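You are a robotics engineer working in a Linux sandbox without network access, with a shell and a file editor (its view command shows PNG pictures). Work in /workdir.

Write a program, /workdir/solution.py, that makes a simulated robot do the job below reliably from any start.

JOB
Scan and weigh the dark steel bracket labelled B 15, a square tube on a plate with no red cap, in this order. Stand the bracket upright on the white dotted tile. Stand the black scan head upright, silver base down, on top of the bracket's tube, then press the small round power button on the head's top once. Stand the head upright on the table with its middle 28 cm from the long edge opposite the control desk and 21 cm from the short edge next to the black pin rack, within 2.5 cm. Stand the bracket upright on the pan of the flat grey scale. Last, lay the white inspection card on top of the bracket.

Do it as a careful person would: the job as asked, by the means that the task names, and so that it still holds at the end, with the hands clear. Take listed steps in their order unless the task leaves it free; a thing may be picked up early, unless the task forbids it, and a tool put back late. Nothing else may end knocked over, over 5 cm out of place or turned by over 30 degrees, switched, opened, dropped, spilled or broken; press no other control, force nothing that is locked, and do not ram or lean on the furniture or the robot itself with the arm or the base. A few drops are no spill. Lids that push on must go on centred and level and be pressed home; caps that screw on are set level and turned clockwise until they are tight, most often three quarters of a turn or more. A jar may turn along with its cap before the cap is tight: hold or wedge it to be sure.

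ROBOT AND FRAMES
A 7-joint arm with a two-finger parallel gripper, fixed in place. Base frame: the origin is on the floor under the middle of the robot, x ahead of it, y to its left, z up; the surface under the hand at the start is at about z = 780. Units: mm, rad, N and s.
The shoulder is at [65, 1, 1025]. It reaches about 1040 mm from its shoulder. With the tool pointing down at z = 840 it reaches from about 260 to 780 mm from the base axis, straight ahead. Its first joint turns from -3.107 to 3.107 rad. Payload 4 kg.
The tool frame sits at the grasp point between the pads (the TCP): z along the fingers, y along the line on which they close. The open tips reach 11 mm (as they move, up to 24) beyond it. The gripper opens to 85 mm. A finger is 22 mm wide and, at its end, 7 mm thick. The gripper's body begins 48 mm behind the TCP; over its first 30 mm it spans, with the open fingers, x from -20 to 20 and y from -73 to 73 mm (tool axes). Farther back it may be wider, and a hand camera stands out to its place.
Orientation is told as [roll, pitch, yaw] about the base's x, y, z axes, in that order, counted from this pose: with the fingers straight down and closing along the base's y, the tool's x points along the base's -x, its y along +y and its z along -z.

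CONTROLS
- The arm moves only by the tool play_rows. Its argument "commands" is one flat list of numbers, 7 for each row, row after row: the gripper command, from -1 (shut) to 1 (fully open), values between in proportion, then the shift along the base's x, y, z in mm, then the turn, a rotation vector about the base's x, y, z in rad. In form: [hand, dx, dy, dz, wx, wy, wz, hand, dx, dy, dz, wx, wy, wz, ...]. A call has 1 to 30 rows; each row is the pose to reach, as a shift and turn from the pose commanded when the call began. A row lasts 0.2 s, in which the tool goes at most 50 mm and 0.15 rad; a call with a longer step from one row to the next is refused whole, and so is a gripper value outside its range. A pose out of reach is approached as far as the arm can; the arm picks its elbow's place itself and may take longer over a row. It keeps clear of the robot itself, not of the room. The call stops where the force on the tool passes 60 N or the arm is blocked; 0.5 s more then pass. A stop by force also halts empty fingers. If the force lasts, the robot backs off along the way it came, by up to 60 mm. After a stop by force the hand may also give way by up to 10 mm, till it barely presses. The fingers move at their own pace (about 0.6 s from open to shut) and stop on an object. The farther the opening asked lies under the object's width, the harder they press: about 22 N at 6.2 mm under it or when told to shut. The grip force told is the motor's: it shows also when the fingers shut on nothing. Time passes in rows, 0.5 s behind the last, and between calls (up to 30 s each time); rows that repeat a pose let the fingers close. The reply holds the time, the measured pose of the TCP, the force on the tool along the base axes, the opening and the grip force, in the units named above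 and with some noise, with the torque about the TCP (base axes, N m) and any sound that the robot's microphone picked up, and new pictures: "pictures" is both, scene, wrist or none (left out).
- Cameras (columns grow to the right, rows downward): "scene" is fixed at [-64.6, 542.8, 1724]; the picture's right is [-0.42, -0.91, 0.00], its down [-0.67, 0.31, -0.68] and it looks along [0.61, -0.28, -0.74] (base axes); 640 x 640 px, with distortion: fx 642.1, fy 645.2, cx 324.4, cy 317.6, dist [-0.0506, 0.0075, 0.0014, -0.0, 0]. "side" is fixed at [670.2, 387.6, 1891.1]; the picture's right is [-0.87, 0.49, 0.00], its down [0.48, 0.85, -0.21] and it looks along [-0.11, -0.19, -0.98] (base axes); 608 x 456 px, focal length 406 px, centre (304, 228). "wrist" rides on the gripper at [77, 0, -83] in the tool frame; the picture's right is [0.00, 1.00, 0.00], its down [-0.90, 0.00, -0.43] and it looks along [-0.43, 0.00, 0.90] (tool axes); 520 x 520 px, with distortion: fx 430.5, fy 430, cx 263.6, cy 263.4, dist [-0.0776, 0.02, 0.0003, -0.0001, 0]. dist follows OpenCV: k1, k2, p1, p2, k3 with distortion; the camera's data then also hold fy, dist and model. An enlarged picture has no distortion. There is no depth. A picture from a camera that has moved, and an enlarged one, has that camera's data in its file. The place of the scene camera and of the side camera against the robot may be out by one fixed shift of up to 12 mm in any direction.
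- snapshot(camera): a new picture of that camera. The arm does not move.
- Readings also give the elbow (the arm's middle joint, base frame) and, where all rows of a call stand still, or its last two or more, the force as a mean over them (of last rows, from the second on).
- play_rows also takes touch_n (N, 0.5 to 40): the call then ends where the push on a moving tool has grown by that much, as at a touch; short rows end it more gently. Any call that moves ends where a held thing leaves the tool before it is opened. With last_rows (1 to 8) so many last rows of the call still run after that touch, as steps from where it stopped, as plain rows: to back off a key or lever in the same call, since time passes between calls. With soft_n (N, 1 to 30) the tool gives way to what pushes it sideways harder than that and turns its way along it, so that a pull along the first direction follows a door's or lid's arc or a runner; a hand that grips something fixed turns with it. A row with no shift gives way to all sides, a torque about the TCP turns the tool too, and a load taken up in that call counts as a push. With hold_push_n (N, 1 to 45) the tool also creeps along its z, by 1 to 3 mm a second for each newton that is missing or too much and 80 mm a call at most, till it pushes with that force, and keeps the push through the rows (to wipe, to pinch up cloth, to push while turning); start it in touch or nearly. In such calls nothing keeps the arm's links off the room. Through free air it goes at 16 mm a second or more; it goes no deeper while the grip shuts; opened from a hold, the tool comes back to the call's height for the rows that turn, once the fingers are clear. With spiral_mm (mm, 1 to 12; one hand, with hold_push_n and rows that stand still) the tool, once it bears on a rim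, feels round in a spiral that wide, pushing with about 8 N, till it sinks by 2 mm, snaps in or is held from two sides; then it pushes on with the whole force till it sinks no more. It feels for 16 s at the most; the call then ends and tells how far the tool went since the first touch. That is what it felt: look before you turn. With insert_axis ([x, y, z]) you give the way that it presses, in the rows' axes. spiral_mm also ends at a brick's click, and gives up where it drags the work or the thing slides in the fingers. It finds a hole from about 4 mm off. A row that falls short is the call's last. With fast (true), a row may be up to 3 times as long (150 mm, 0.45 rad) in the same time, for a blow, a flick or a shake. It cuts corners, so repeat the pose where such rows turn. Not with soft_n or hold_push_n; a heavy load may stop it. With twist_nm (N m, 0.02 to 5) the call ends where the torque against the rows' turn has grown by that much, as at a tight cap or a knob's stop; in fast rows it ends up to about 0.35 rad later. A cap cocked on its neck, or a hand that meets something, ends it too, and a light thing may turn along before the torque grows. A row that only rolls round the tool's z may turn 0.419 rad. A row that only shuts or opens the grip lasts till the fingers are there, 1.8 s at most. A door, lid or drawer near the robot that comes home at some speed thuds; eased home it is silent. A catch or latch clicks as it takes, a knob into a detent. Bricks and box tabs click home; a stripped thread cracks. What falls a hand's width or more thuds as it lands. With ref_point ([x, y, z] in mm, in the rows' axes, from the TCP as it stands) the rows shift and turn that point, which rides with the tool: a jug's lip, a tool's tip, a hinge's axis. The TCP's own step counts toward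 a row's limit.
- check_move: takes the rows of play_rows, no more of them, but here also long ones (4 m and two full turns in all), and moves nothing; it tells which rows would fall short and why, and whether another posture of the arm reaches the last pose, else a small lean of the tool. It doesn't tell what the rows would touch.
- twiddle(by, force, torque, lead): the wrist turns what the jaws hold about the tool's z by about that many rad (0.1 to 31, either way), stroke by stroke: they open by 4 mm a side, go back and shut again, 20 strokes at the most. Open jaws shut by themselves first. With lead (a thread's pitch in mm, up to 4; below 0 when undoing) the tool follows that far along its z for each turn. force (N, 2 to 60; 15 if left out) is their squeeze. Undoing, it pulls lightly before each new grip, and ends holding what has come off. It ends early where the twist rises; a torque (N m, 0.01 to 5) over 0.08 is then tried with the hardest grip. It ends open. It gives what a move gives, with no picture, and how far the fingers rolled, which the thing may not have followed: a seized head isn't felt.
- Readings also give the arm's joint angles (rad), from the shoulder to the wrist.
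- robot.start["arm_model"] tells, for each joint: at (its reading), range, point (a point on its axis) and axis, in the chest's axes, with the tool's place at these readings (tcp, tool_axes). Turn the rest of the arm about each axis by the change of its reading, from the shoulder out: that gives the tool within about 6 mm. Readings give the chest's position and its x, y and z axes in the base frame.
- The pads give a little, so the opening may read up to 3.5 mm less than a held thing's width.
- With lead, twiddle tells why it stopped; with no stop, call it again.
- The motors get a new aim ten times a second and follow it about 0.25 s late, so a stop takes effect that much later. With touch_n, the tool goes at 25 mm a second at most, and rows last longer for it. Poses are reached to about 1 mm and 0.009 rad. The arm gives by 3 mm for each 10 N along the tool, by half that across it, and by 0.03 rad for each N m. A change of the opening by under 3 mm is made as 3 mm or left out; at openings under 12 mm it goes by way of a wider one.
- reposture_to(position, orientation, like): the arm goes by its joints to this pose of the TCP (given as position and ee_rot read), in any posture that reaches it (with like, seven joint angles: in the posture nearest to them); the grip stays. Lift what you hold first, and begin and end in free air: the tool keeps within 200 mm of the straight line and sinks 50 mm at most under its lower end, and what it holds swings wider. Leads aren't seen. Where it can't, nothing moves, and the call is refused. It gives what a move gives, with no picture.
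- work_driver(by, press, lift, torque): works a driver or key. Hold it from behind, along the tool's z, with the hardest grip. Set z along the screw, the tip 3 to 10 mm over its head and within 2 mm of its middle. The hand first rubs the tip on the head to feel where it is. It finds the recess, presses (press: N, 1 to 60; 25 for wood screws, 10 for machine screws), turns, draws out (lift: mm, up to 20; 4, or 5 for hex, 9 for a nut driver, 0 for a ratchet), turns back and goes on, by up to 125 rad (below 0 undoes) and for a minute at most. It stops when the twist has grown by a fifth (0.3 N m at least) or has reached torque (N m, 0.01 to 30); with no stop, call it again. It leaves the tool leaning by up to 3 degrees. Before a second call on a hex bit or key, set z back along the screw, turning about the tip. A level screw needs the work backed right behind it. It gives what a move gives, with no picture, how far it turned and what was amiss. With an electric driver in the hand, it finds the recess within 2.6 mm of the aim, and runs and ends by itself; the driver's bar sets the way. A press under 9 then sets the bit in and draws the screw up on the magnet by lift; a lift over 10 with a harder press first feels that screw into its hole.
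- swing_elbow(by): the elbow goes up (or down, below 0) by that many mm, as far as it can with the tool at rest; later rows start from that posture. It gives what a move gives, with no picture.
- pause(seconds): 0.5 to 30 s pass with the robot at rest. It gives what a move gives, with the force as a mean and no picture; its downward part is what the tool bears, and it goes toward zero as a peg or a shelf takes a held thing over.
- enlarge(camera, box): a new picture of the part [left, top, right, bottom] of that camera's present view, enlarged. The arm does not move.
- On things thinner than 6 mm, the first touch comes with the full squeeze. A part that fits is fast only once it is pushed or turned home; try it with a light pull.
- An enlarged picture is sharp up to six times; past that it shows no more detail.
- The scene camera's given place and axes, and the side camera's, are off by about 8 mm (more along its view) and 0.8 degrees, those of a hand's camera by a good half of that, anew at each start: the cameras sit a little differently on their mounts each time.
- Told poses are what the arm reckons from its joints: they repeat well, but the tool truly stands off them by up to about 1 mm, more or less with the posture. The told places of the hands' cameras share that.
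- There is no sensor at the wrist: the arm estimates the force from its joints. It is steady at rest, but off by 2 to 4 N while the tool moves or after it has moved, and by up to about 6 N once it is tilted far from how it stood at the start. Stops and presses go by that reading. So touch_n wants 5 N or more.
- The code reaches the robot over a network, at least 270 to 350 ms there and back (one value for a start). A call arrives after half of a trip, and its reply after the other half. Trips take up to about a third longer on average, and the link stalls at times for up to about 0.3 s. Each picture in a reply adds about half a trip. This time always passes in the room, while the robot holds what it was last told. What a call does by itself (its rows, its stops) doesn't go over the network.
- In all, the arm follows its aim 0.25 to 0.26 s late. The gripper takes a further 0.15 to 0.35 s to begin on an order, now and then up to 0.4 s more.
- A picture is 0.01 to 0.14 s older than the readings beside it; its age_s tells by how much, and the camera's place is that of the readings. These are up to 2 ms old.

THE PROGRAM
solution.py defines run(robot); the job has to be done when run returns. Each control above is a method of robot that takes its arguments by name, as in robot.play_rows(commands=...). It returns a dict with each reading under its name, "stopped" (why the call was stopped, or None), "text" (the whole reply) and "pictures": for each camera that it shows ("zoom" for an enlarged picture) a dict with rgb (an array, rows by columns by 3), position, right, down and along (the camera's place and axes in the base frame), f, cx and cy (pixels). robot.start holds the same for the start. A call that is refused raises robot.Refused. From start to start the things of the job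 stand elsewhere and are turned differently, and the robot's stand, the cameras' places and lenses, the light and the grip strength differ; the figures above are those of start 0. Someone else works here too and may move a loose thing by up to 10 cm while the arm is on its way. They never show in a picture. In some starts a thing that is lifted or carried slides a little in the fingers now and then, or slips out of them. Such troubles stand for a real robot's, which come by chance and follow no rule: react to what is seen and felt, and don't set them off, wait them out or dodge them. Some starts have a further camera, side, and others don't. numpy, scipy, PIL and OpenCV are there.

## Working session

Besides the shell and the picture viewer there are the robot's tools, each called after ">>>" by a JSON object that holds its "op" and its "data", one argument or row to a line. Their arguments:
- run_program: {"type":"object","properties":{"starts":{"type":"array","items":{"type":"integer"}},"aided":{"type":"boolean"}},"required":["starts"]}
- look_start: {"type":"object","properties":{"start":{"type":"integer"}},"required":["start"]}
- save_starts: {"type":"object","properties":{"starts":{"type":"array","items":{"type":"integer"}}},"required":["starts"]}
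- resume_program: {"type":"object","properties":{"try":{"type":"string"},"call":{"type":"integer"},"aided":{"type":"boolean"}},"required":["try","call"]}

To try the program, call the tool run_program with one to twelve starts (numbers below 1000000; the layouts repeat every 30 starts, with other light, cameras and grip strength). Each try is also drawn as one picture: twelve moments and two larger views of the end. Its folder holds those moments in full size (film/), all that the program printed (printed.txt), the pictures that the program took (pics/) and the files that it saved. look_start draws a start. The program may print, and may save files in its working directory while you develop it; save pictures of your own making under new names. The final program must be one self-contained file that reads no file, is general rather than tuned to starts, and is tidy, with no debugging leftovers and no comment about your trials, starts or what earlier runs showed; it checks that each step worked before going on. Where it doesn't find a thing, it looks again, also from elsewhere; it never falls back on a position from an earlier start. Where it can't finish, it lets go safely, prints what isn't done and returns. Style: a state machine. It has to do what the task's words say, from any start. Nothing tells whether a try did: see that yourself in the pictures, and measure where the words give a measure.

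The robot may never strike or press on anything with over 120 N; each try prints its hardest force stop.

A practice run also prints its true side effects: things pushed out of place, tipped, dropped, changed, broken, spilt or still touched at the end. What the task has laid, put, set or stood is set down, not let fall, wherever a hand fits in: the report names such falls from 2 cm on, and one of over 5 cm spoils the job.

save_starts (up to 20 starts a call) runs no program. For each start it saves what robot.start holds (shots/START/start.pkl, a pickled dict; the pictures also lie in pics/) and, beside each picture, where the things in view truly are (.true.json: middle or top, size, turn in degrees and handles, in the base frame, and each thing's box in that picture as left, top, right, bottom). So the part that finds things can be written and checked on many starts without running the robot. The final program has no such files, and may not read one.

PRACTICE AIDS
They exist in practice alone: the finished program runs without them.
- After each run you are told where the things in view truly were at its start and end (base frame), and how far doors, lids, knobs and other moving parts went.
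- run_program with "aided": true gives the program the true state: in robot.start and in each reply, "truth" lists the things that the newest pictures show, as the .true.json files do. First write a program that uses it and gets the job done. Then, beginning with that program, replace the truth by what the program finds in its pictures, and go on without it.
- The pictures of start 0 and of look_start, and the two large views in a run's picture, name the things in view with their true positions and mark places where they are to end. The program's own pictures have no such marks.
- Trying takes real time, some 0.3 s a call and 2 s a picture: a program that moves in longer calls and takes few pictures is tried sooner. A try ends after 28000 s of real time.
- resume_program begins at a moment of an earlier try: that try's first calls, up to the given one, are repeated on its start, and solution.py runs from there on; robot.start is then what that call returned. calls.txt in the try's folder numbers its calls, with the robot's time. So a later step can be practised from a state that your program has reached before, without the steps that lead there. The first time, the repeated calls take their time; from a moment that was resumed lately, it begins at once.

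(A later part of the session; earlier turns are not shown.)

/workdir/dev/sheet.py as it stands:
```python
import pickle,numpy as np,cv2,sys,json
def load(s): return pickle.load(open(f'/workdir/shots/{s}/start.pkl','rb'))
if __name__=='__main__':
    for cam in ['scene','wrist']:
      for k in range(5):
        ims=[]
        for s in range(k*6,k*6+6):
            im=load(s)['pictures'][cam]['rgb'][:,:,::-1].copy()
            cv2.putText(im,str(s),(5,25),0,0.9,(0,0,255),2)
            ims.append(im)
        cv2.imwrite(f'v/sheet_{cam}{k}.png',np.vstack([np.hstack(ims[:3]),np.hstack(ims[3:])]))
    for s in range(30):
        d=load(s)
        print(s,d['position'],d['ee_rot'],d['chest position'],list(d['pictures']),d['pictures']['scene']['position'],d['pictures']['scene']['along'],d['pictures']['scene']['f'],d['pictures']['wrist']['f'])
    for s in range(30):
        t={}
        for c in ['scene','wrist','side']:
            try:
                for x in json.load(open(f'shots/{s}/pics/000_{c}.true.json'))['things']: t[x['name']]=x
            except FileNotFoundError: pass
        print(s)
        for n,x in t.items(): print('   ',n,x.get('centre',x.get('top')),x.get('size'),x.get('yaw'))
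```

View /workdir/v/sheet_scene0.png

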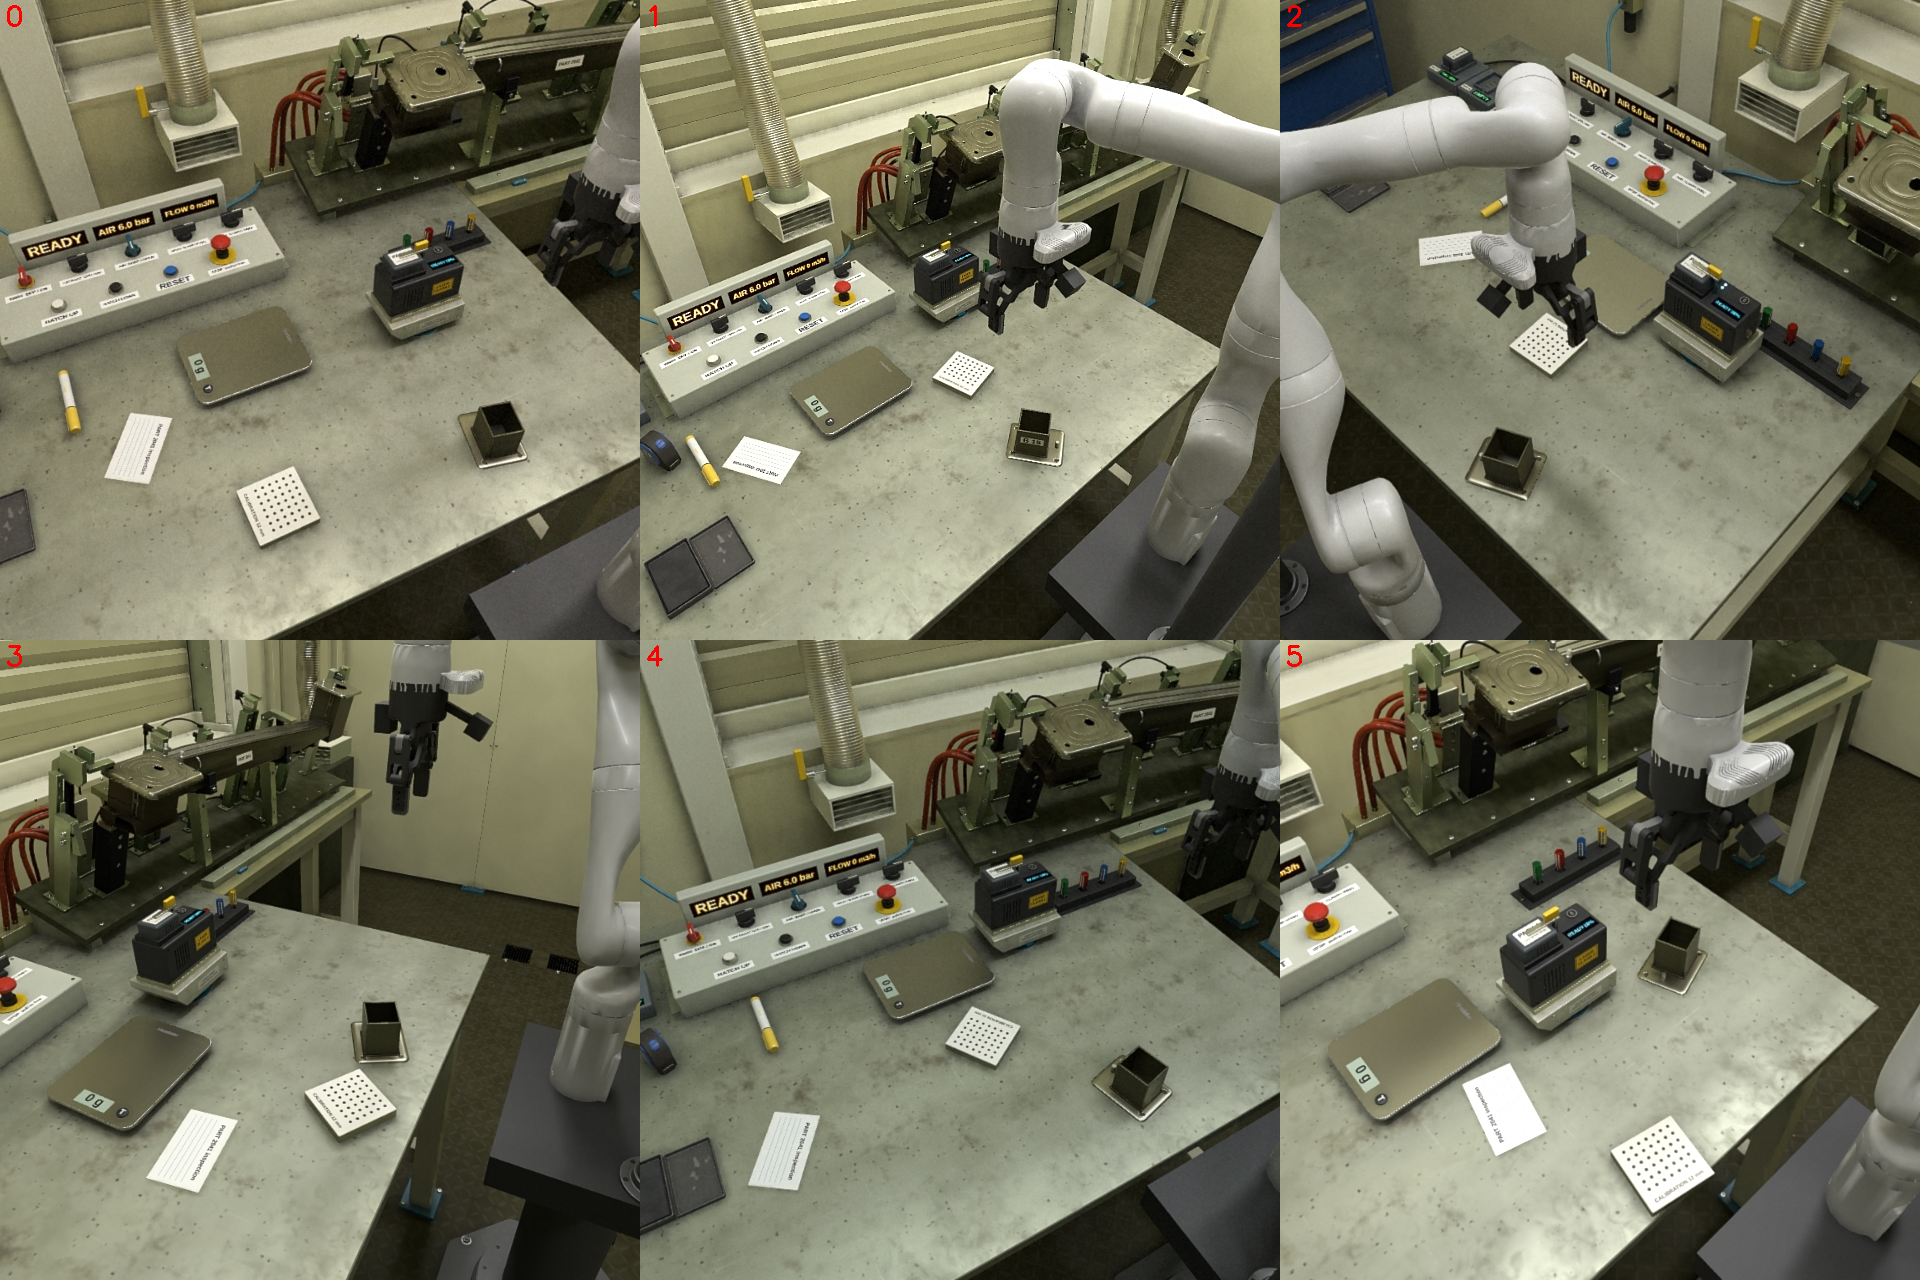

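View /workdir/v/sheet_scene1.png

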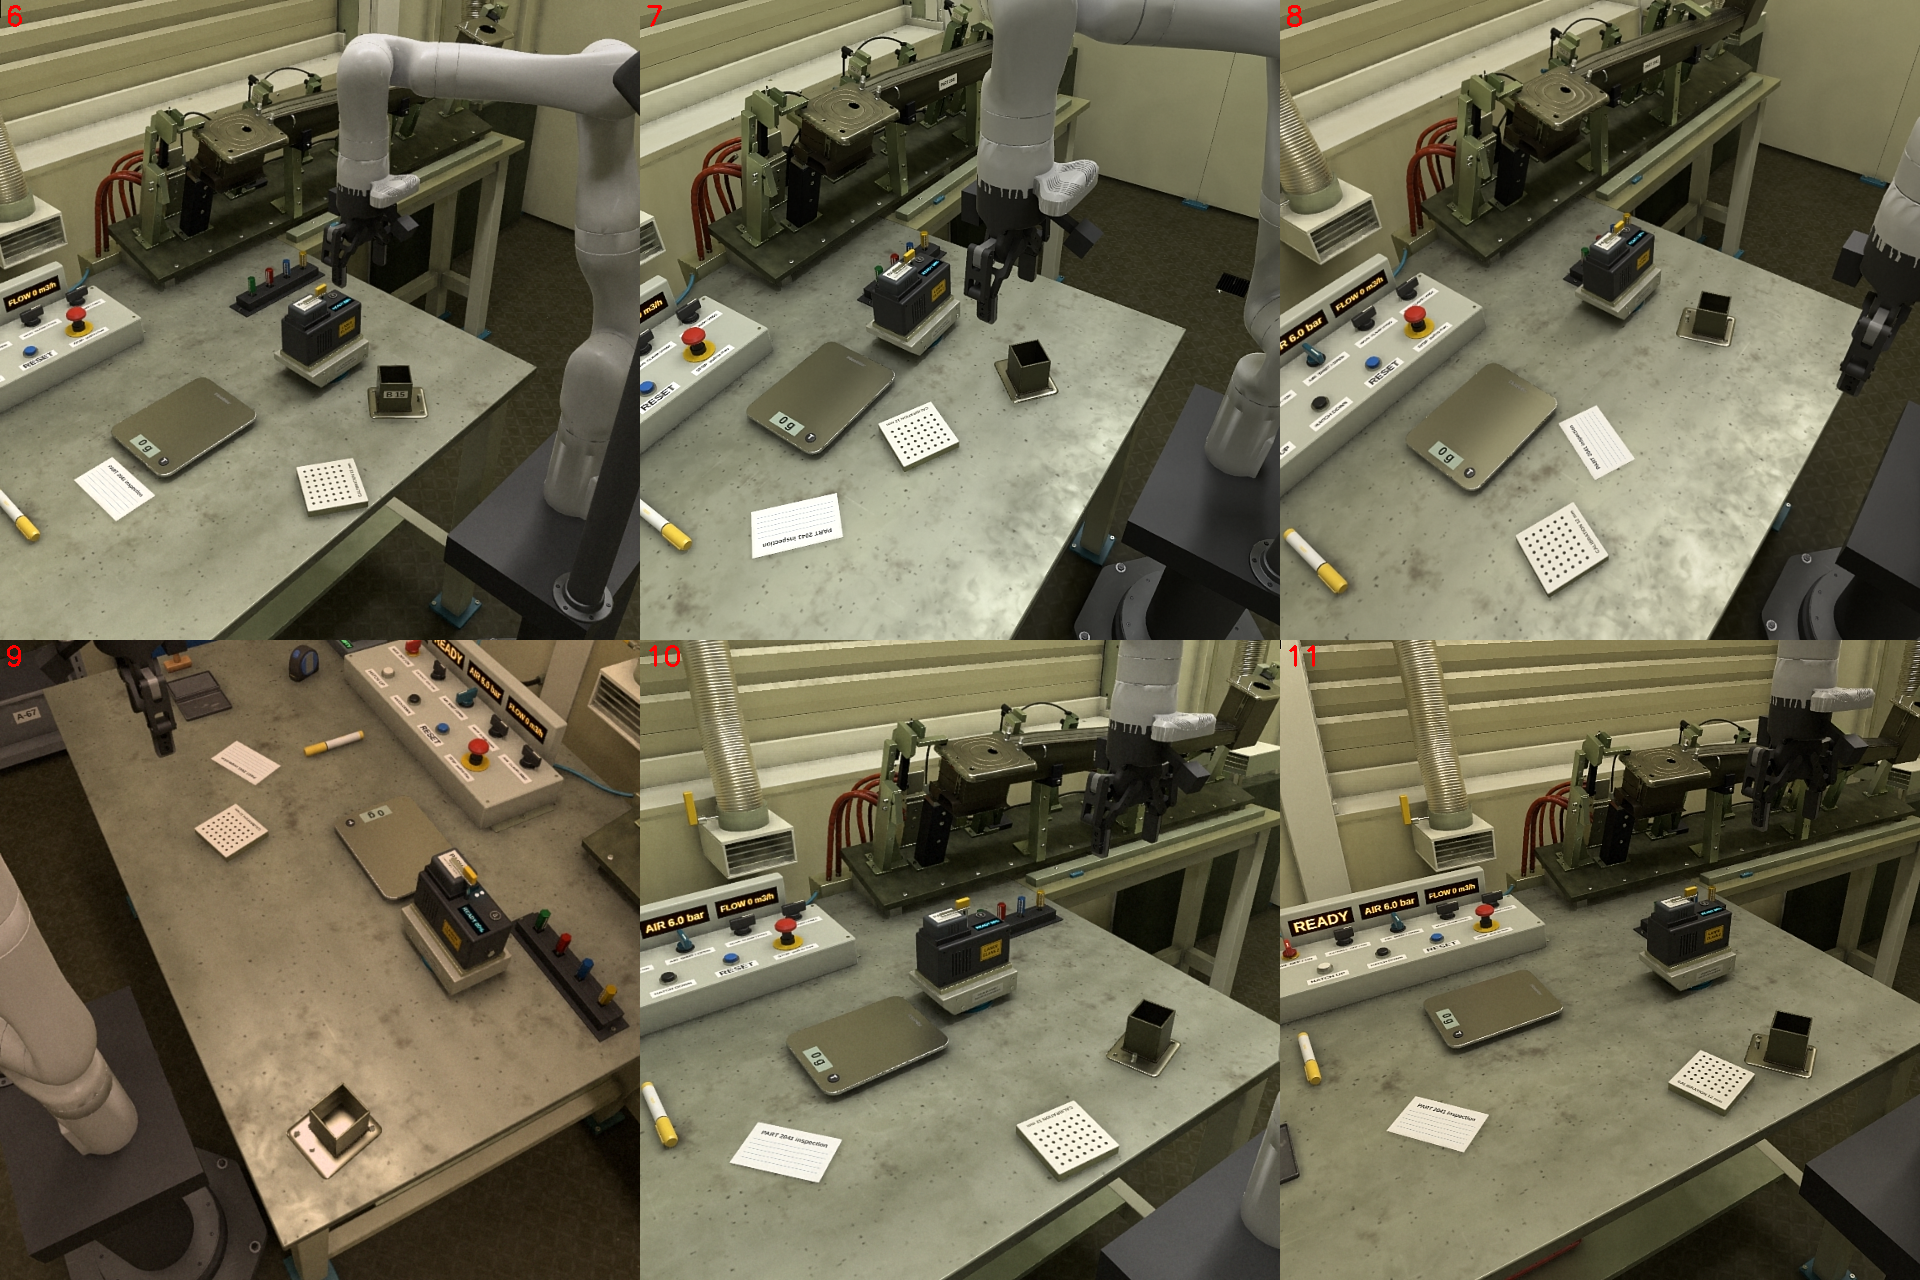

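View /workdir/v/sheet_wrist0.png

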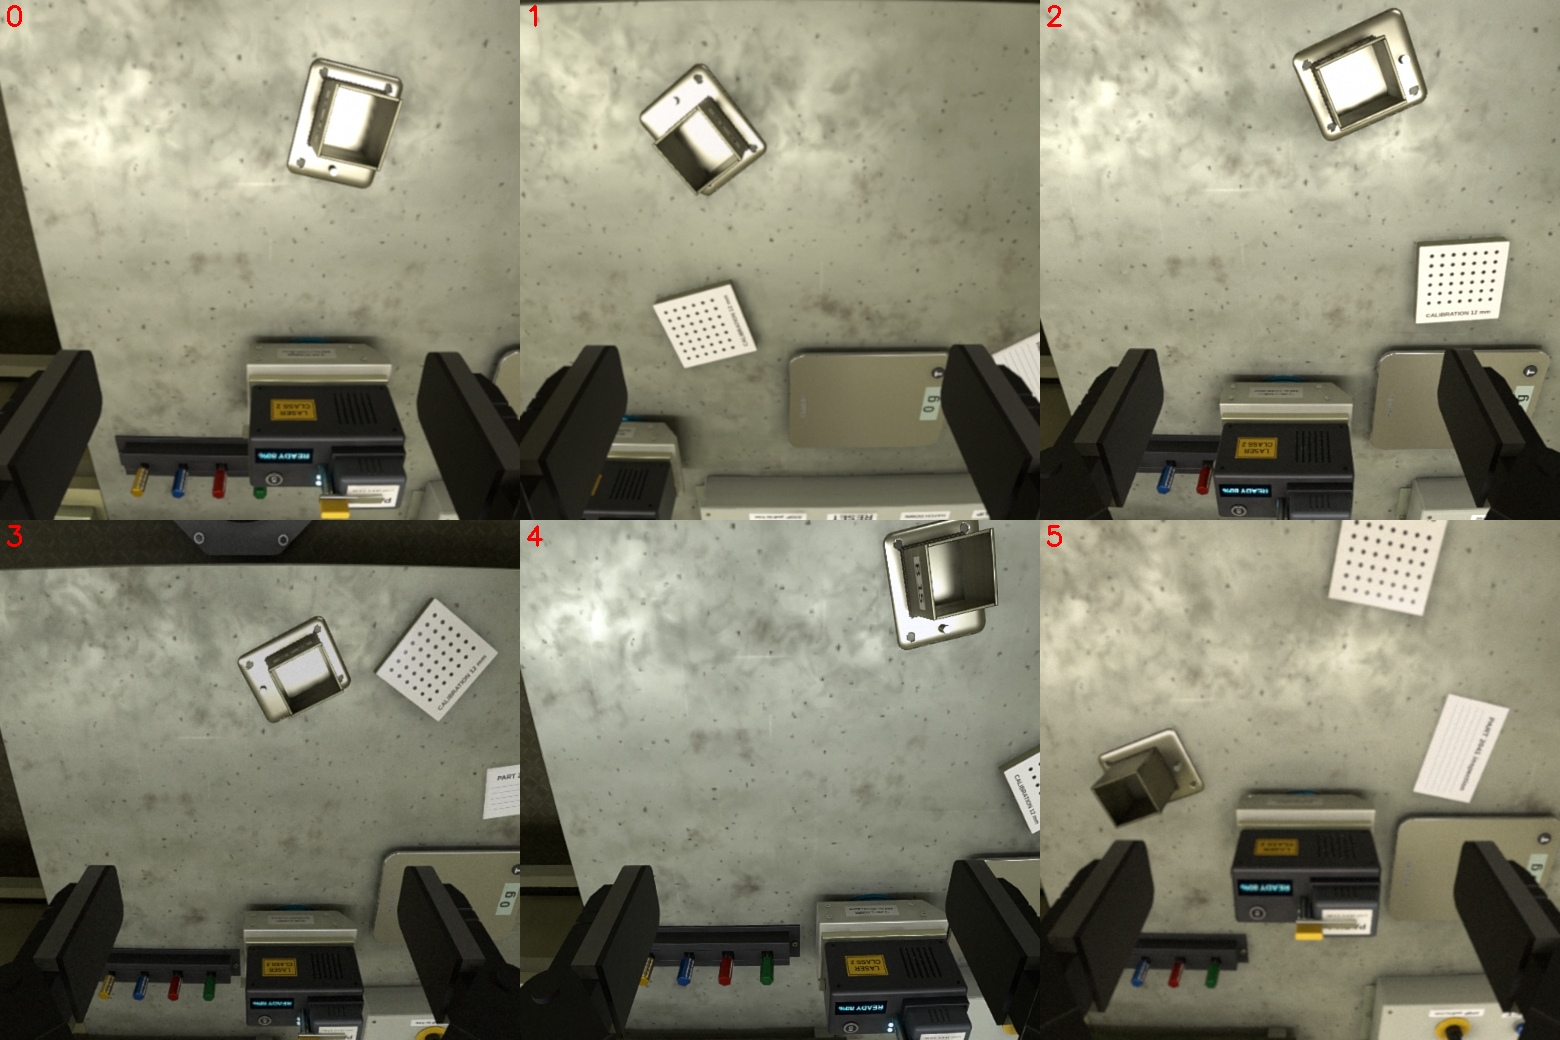

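```bash
cd /workdir; python3 -c "
import sys; sys.path.insert(0,'dev')
from sheet import *
ims=[]
for s in range(12,30):
    im=load(s)['pictures']['scene']['rgb'][:,:,::-1].copy()
    im=cv2.resize(im,(330,330),interpolation=cv2.INTER_AREA)
    cv2.putText(im,str(s),(5,25),0,0.9,(0,0,255),2)
    ims.append(im)
cv2.imwrite('v/a.png',np.vstack([np.hstack(ims[i*6:i*6+6]) for i in range(3)]))
ims=[]
for s in range(0,12):
    im=load(s)['pictures']['side']['rgb'][:,:,::-1].copy()
    im=cv2.resize(im,(456,342),interpolation=cv2.INTER_AREA)
    cv2.putText(im,str(s),(5,25),0,0.9,(0,0,255),2)
    ims.append(im)
cv2.imwrite('v/b.png',np.vstack([np.hstack(ims[i*4:i*4+4]) for i in range(3)]))
"
```

```text
(no output)
```

View /workdir/v/a.png

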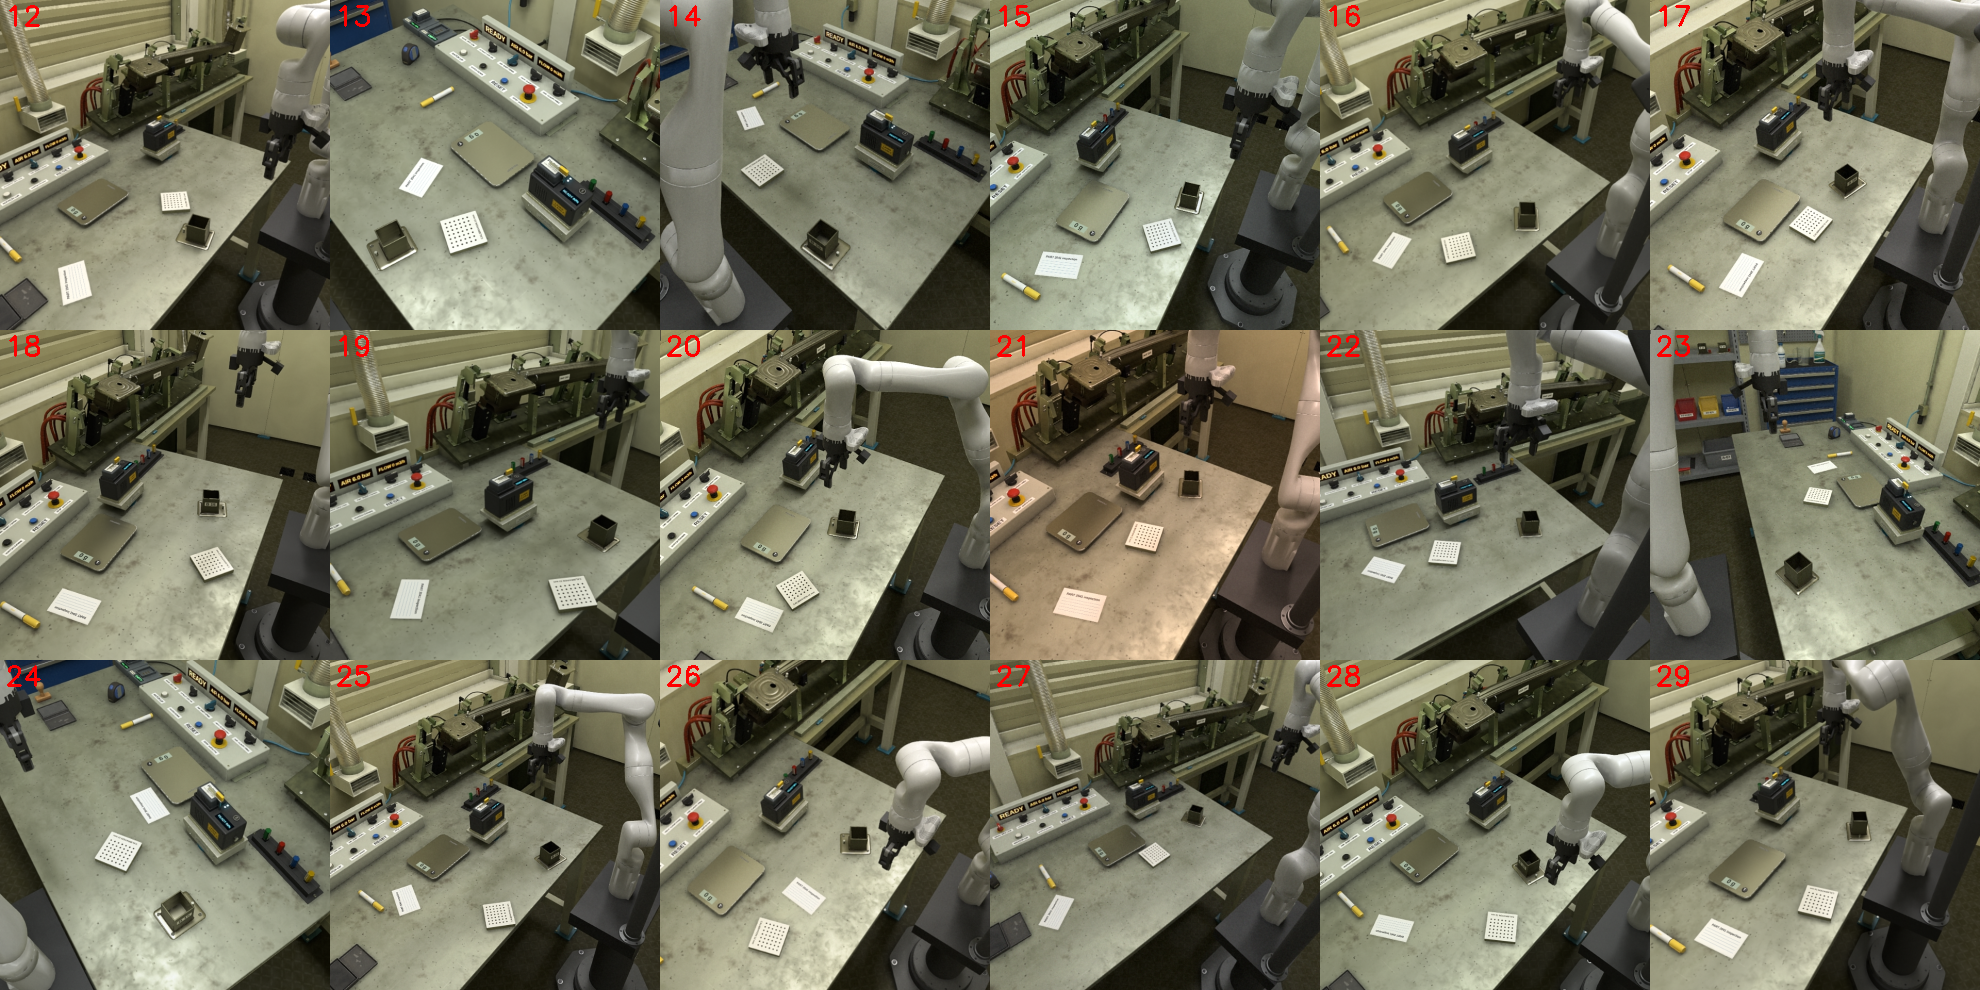

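View /workdir/v/b.png

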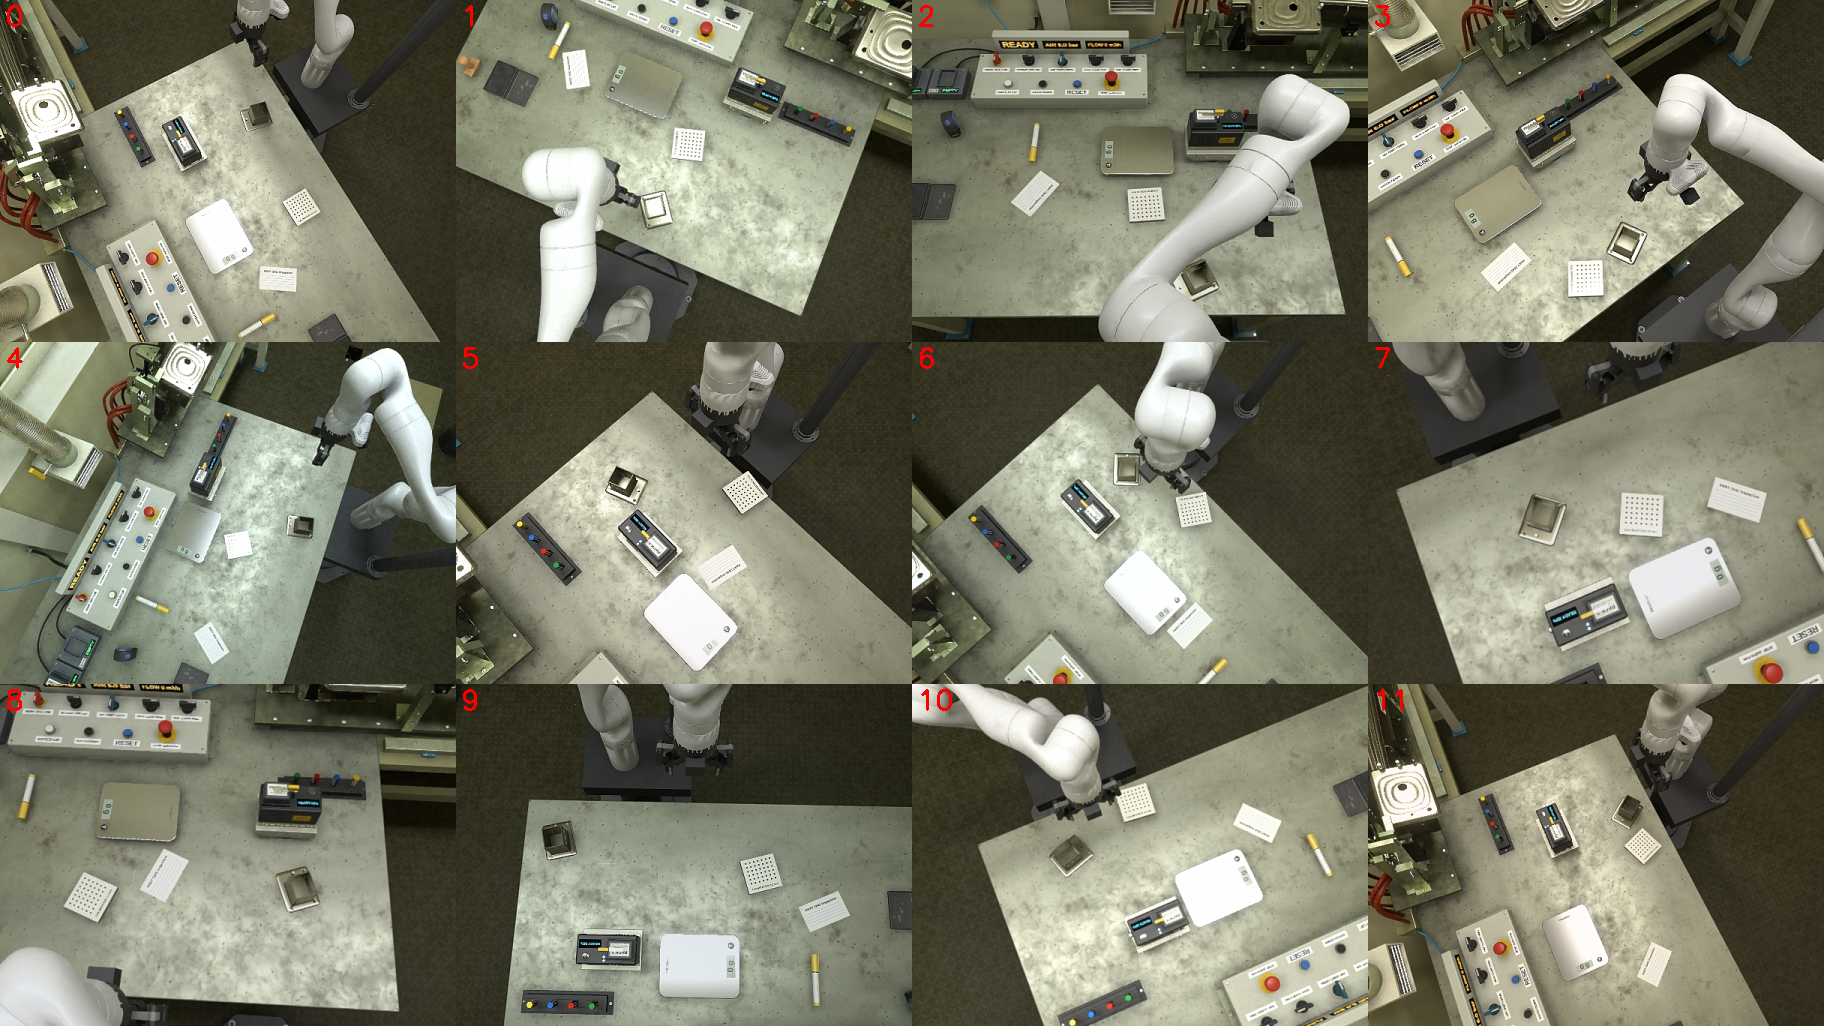

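```bash
cd /workdir; cat > dev/lib0.py <<'E'
import numpy as np, cv2, math, time, pickle
from scipy.spatial.transform import Rotation as Rot
R0 = np.diag([-1.0, 1.0, -1.0])
def rot_of(ee): return Rot.from_euler('xyz', ee).as_matrix() @ R0
def ee_of(R): return Rot.from_matrix(R @ R0).as_euler('xyz')
def Rz(a): return Rot.from_rotvec([0,0,a]).as_matrix()
def Ry(a): return Rot.from_rotvec([0,a,0]).as_matrix()
def Rx(a): return Rot.from_rotvec([a,0,0]).as_matrix()
D=math.radians
class Arm:
    def __init__(s, robot):
        s.r=robot; s.last=robot.start
        s.p=np.array(s.last['position'],float); s.R=rot_of(s.last['ee_rot']); s.g=1.0 if s.last['opening']>80 else -1.0
    def sync(s):
        s.p=np.array(s.last['position'],float); s.R=rot_of(s.last['ee_rot'])
    def go(s,p=None,R=None,g=None,step=40,turn=0.12,hold=0,log=True,**kw):
        p=s.p if p is None else np.array(p,float); R=s.R if R is None else R
        if g is not None: s.g=g
        while True:
            d=p-s.p; w=Rot.from_matrix(R@s.R.T).as_rotvec()
            n=max(1,int(math.ceil(max(np.linalg.norm(d)/step,np.linalg.norm(w)/turn))))
            m=min(n,30-hold); rows=[]
            for i in list(range(1,m+1))+[m]*hold: rows+=[s.g,*(d*i/n),*(w*i/n)]
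            s.last=s.r.play_rows(commands=[float(x) for x in rows],**kw)
            s.p=s.p+d*m/n; s.R=Rot.from_rotvec(w*m/n).as_matrix()@s.R
            L=s.last
            if log: print('t',L['time_s'],'cmd',s.p.round(1),'pos',L['position'],'rot',L['ee_rot'],'F',L['wrist_force'],'T',L['ft_torque'],'op',L['opening'],L['finger_force'],'q',L['joint angles'],'stop',L['stopped'])
            if L['stopped']:
                print(L['text']); s.sync(); return L
            if m==n: return L
def things(d):
    t=d['truth']
    return t
E
cat dev/lib0.py > solution.py; cat >> solution.py <<'E'
def run(robot):
    a=Arm(robot)
    tr=robot.start['truth']
    print(type(tr), str(tr)[:600])
    T={t['name']:t for t in tr}
    r=robot.enlarge(camera='scene',box=[360,225,480,345]); print(r['text'], {k:(v if k!='rgb' else v.shape) for k,v in r['pictures']['zoom'].items()})
    robot.enlarge(camera='scene',box=[440,385,545,490])
    robot.enlarge(camera='scene',box=[85,395,195,505])
    robot.enlarge(camera='scene',box=[0,0,640,640])
    r=robot.enlarge(camera='wrist',box=[220,300,440,520]); print(r['text'], {k:(v if k!='rgb' else v.shape) for k,v in r['pictures']['zoom'].items()})
    L=a.go([610,34,1100],R0,pictures='wrist'); print(L['text'])
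    L=a.go([680,34,1080],Ry(D(15))@R0,pictures='wrist')
    L=a.go([500,34,1000],Ry(D(-30))@R0,pictures='wrist')
    L=a.go([550,34,900],Ry(D(-45))@R0,pictures='wrist')
    L=a.go([500,34,1050],R0)
    L=a.go([400,51,950],R0,pictures='wrist')
    L=a.go([400,51,1100],R0)
    L=a.go([560,-200,1050],Rz(D(90))@Ry(D(-20))@R0,pictures='wrist')
    L=a.go([656,-130,900],Rz(D(90))@Ry(D(-45))@R0,pictures='both')
    L=a.go([560,-200,1050],Rz(D(90))@Ry(D(-20))@R0)
E
```

```text
(no output)
```

>>> {"op": "run_program", "data": {
  "starts": [0],
  "aided": true
}}

```text
start 0: the program ran to its end; ended at 26 s after 15 calls; force stops 0; side effects: none; picture: runs/003_start0/film.png
truly, at the start (base frame, mm): welded bracket middle [359.0, 51.0, 815.0], turned -12.0 degrees; calibration tile middle [392.0, 429.0, 788.0], turned -178.0 degrees; black scan head middle [656.0, 34.0, 868.0], turned -90.0 degrees; scan head power button middle [675.0, -14.0, 923.0], slid to -0.0 (shut 0.0, open 2.0); welding table top top [665.0, 390.0, 780.0], turned 180.0 degrees; parts scale pan top [700.0, 356.0, 798.0], turned 180.0 degrees; index card middle [591.0, 601.0, 781.0], turned 147.0 degrees; pack catch lever middle [656.0, 45.0, 964.0], turned to 0.0 degrees (shut 0.0, open 90.0); battery pack middle [656.0, 72.0, 939.0], turned -90.0 degrees
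truly, at the end (base frame, mm): welded bracket middle [359.0, 51.0, 815.0], turned -12.0 degrees; calibration tile middle [392.0, 429.0, 788.0], turned -178.0 degrees; black scan head middle [656.0, 34.0, 868.0], turned -90.0 degrees; scan head power button middle [675.0, -14.0, 923.0], slid to -0.0 (shut 0.0, open 2.0); welding table top top [665.0, 390.0, 780.0], turned 180.0 degrees; parts scale pan top [700.0, 356.0, 798.0], turned 180.0 degrees; index card middle [591.0, 601.0, 781.0], turned 147.0 degrees; pack catch lever middle [656.0, 45.0, 964.0], turned to 0.0 degrees (shut 0.0, open 90.0); battery pack middle [656.0, 72.0, 939.0], turned -90.0 degrees
truly, parts that move: scan head power button slides from 0 (shut) to 2 (open) mm: -0 at the start, -0 to -0 on the way, -0 at the end; pack catch lever turns from 0 (shut) to 90 (open) degrees: 0 at the start, 0 to 0 on the way, 0 at the end; near clamp arm turns from 0 (shut) to 55 (open) degrees: -0.3 at the start, -0.3 to -0.3 on the way, -0.3 at the end
.9028]), 'f': 972.9, 'cx': 103.5, 'cy': -83.1, 'age_s': 0.049, 'rgb': (520, 520, 3)}
t 4.4 cmd [ 610.   34. 1100.] pos [610.3, 34.6, 1099.8] rot [0.0, 0.002, 0.0] F [-2.1, 0.3, -1.0] T [-0.16, -0.57, 0.19] op 85.3 0.0 q [2.742, -0.82, 1.861, 0.871, 0.819, 1.855, 2.672] stop None
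time_s: 4.4
position: [610.3, 34.6, 1099.8]
ee_rot: [0.0, 0.002, 0.0]
wrist_force: [-2.1, 0.3, -1.0]
ft_torque: [-0.16, -0.57, 0.19]
opening: 85.3
finger_force: 0.0
joint angles: [2.742, -0.82, 1.861, 0.871, 0.819, 1.855, 2.672]
elbow: [345.0, -105.2, 1316.0]
joints allow a turn about the tool's z of: [6.109, -0.524]
chest position: [0.0, -0.0, 1024.8]
chest axes: [[1.0, 0.0001, 0.0], [-0.0001, 1.0, 0.0], [0.0, 0.0, 1.0]]
t 6.7 cmd [ 680.   34. 1080.] pos [643.4, 34.4, 1089.0] rot [0.002, 0.124, 0.003] F [-1.3, 1.6, -1.0] T [-0.22, -0.52, 0.12] op 85.3 0.0 q [3.058, -0.916, 2.522, 0.354, 0.494, 2.049, 3.004] stop None
t 9.8 cmd [ 500.   34. 1000.] pos [464.0, 34.5, 1009.0] rot [-0.005, -0.658, 0.007] F [1.8, 1.1, -1.5] T [-0.07, 0.14, 0.06] op 85.3 0.1 q [1.449, -0.26, 1.087, 2.323, 1.019, 0.489, 2.028] stop None
t 13.7 cmd [550.  34. 900.] pos [494.1, 34.6, 949.8] rot [0.004, -0.815, -0.002] F [-0.4, 0.3, -0.7] T [-0.13, -0.1, 0.12] op 85.3 0.1 q [2.274, -1.047, 1.279, 2.529, 1.855, 1.452, 1.309] stop None
t 16.1 cmd [ 500.   34. 1050.] pos [443.9, 34.8, 1100.1] rot [0.005, -0.031, -0.002] F [1.0, -0.4, -1.2] T [0.19, 0.13, -0.04] op 85.3 0.1 q [2.299, -0.808, 1.211, 1.548, 0.803, 1.822, 2.182] stop None
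t 17.8 cmd [400.  51. 950.] pos [343.9, 50.6, 999.2] rot [0.004, -0.031, -0.004] F [0.4, 1.6, 0.6] T [-0.44, 0.01, 0.15] op 85.3 0.0 q [2.159, -0.826, 1.117, 2.056, 0.75, 1.527, 1.899] stop None
t 19.5 cmd [ 400.   51. 1100.] pos [343.5, 50.9, 1149.4] rot [0.005, -0.029, -0.002] F [0.5, 0.1, -3.0] T [0.11, -0.2, 0.21] op 85.3 0.0 q [2.086, -0.649, 0.967, 1.632, 0.572, 1.848, 2.094] stop None
t 21.9 cmd [ 560. -200. 1050.] pos [427.9, -80.0, 1123.1] rot [0.08, -0.217, 0.801] F [-1.0, 2.8, -0.1] T [-0.56, -0.09, -0.08] op 85.3 0.1 q [2.07, -1.105, 0.805, 1.515, 0.922, 2.051, 3.06] stop None
t 23.9 cmd [ 656. -130.  900.] pos [523.2, -9.0, 972.5] rot [0.416, -0.51, 0.681] F [1.0, -1.4, -1.6] T [0.05, 0.14, 0.33] op 85.3 0.0 q [2.206, -1.634, 0.833, 1.635, 1.164, 1.787, 3.058] stop None
t 26.0 cmd [ 560. -200. 1050.] pos [426.3, -80.0, 1123.3] rot [0.072, -0.214, 0.804] F [0.1, -0.4, -1.5] T [0.03, -0.01, 0.19] op 85.3 0.0 q [2.07, -1.103, 0.799, 1.522, 0.923, 2.051, 3.058] stop None
```

```bash
cd /workdir; ls runs/003_start0 runs/003_start0/pics; head -c 2500 runs/003_start0/printed.txt; cat runs/003_start0/calls.txt | cut -c1-200; cat > dev/mont.py <<'E'
import sys,cv2,numpy as np
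out=sys.argv[1]; cols=int(sys.argv[2]); size=int(sys.argv[3]); ims=[]
for f in sys.argv[4:]:
    im=cv2.imread(f); k=size/max(im.shape[:2])
    im=cv2.resize(im,None,fx=k,fy=k,interpolation=cv2.INTER_AREA if k<1 else cv2.INTER_CUBIC)
    c=np.zeros((size,size,3),np.uint8); c[:min(size,im.shape[0]),:min(size,im.shape[1])]=im[:size,:size]
    cv2.putText(c,f.split('/')[-1][:-4],(3,14),0,0.5,(0,0,255),1); ims.append(c)
while len(ims)%cols: ims.append(np.zeros_like(ims[0]))
cv2.imwrite(out,np.vstack([np.hstack(ims[i:i+cols]) for i in range(0,len(ims),cols)]))
E
python3 dev/mont.py v/a.png 3 600 $(ls runs/003_start0/pics/*zoom*.png)
python3 dev/mont.py v/b.png 3 520 $(ls runs/003_start0/pics/*wrist*.png | tail -n 6)
```

```text
runs/003_start0:
calls.txt
film
film.png
pics
printed.txt
solution.py

runs/003_start0/pics:
000_scene.json
000_scene.png
000_side.json
000_side.png
000_wrist.json
000_wrist.png
001_zoom.json
001_zoom.png
002_zoom.json
002_zoom.png
003_zoom.json
003_zoom.png
004_zoom.json
004_zoom.png
005_zoom.json
005_zoom.png
006_wrist.json
006_wrist.png
007_wrist.json
007_wrist.png
009_wrist.json
009_wrist.png
010_wrist.json
010_wrist.png
013_wrist.json
013_wrist.png
016_wrist.json
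016_wrist.png
017_scene.json
017_scene.png
017_wrist.json
017_wrist.png
<class 'list'> [{'name': 'welded bracket', 'centre': [359.0, 51.0, 815.0], 'size': [108.0, 88.0, 70.0], 'yaw': -12.0, 'tilt': 0, 'foot_top_z': [780.0, 850.0]}, {'name': 'calibration tile', 'centre': [392.0, 429.0, 788.0], 'size': [100.0, 100.0, 16.0], 'yaw': -178.0, 'tilt': 0, 'foot_top_z': [780.0, 796.0]}, {'name': 'black scan head', 'centre': [656.0, 34.0, 868.0], 'size': [163.0, 108.0, 177.0], 'yaw': -90.0, 'tilt': 0, 'foot_top_z': [780.0, 957.0]}, {'name': 'scan head power button', 'centre': [675.0, -14.0, 923.0], 'handles': [[675.0, -14.0, 924.0]], 'moves': 'slides', 'axis': [0.0, 0.0, -1.0], 'now': -0.
5.30 times; it has an f, cx and cy of its own {'position': array([ -64.6,  542.8, 1724. ]), 'right': array([-0.4196, -0.9077,  0.    ]), 'down': array([-0.6697,  0.3095, -0.6751]), 'along': array([ 0.6128, -0.2832, -0.7377]), 'f': 3406.0, 'cx': -189.0, 'cy': 493.3, 'age_s': 0.068, 'rgb': (640, 640, 3)}
2.26 times; it has an f, cx and cy of its own {'position': array([ 298.9,  -23.4, 1216.1]), 'right': array([ 8.0e-04,  1.0e+00, -2.2e-03]), 'down': array([9.028e-01, 2.000e-04, 4.300e-01]), 'along': array([ 0.43  , -0.0023, -0.9028]), 'f': 972.9, 'cx': 103.5, 'cy': -83.1, 'age_s': 0.049, 'rgb': (520, 520, 3)}
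t 4.4 cmd [ 610.   34. 1100.] pos [610.3, 34.6, 1099.8] rot [0.0, 0.002, 0.0] F [-2.1, 0.3, -1.0] T [-0.16, -0.57, 0.19] op 85.3 0.0 q [2.742, -0.82, 1.861, 0.871, 0.819, 1.855, 2.672] stop None
time_s: 4.4
position: [610.3, 34.6, 1099.8]
ee_rot: [0.0, 0.002, 0.0]
wrist_force: [-2.1, 0.3, -1.0]
ft_torque: [-0.16, -0.57, 0.19]
opening: 85.3
finger_force: 0.0
joint angles: [2.742, -0.82, 1.861, 0.871, 0.819, 1.855, 2.672]
elbow: [345.0, -105.2, 1316.0]
joints allow a turn about the tool's z of: [6.109, -0.524]
chest position: [0.0, -0.0, 1024.8]
chest axes: [[1.0, 0.0001, 0.0], [-0.0001, 1.0, 0.0], [0.0, 0.0, 1.0]]
t 6.7 cmd [ 680.   34. 1080.] pos [643.4, 34.4, 1089.0] rot [0.002, 0.124, 0.003] F [-1.3, 1.6, -1.0] T [-0.22, -0.52, 0.12] op 85.3 0.0 q [3.058, -0.916, 2.522, 0.354, 0.494, 2.049, 3.004] stop None
t 9.8 cmd [ 500.   34. 1000.] pos [464.0, 34.5, 1009.0] rot [-0.005, -0.658, 0.007] F [1.8, 1.1, -1.5] T [-0.07, 0.14, 0.06] op 85.3 0.1 q [1.449, -0.26, 1.087, 2.323, 1.019, 0.489, 2.028] stop None
t 13.7 cmd [550.  34. 900.] pos [494.1, 34.6, 949.8] rot [0.004, -0.815, -0.002] F [-0.4, 0.3, -0.7] T [-0.13, -0.1, 0.12] op 85.3 0.1 q [2.274, -1.047, 1.279, 2.529, 1.855, 1.452, 1.309] stop None
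t 16.1 cmd [ 500.   34. 1050.] pos [443.9, 34.8, 111 0.2 s enlarge
2 0.6 s enlarge
3 1.0 s enlarge
4 1.5 s enlarge
5 1.9 s enlarge
6 4.4 s play_rows
7 6.7 s play_rows
8 9.8 s play_rows
9 13.7 s play_rows
10 16.1 s play_rows
11 17.8 s play_rows
12 19.5 s play_rows
13 21.9 s play_rows
14 23.9 s play_rows
15 26.0 s play_rows
```

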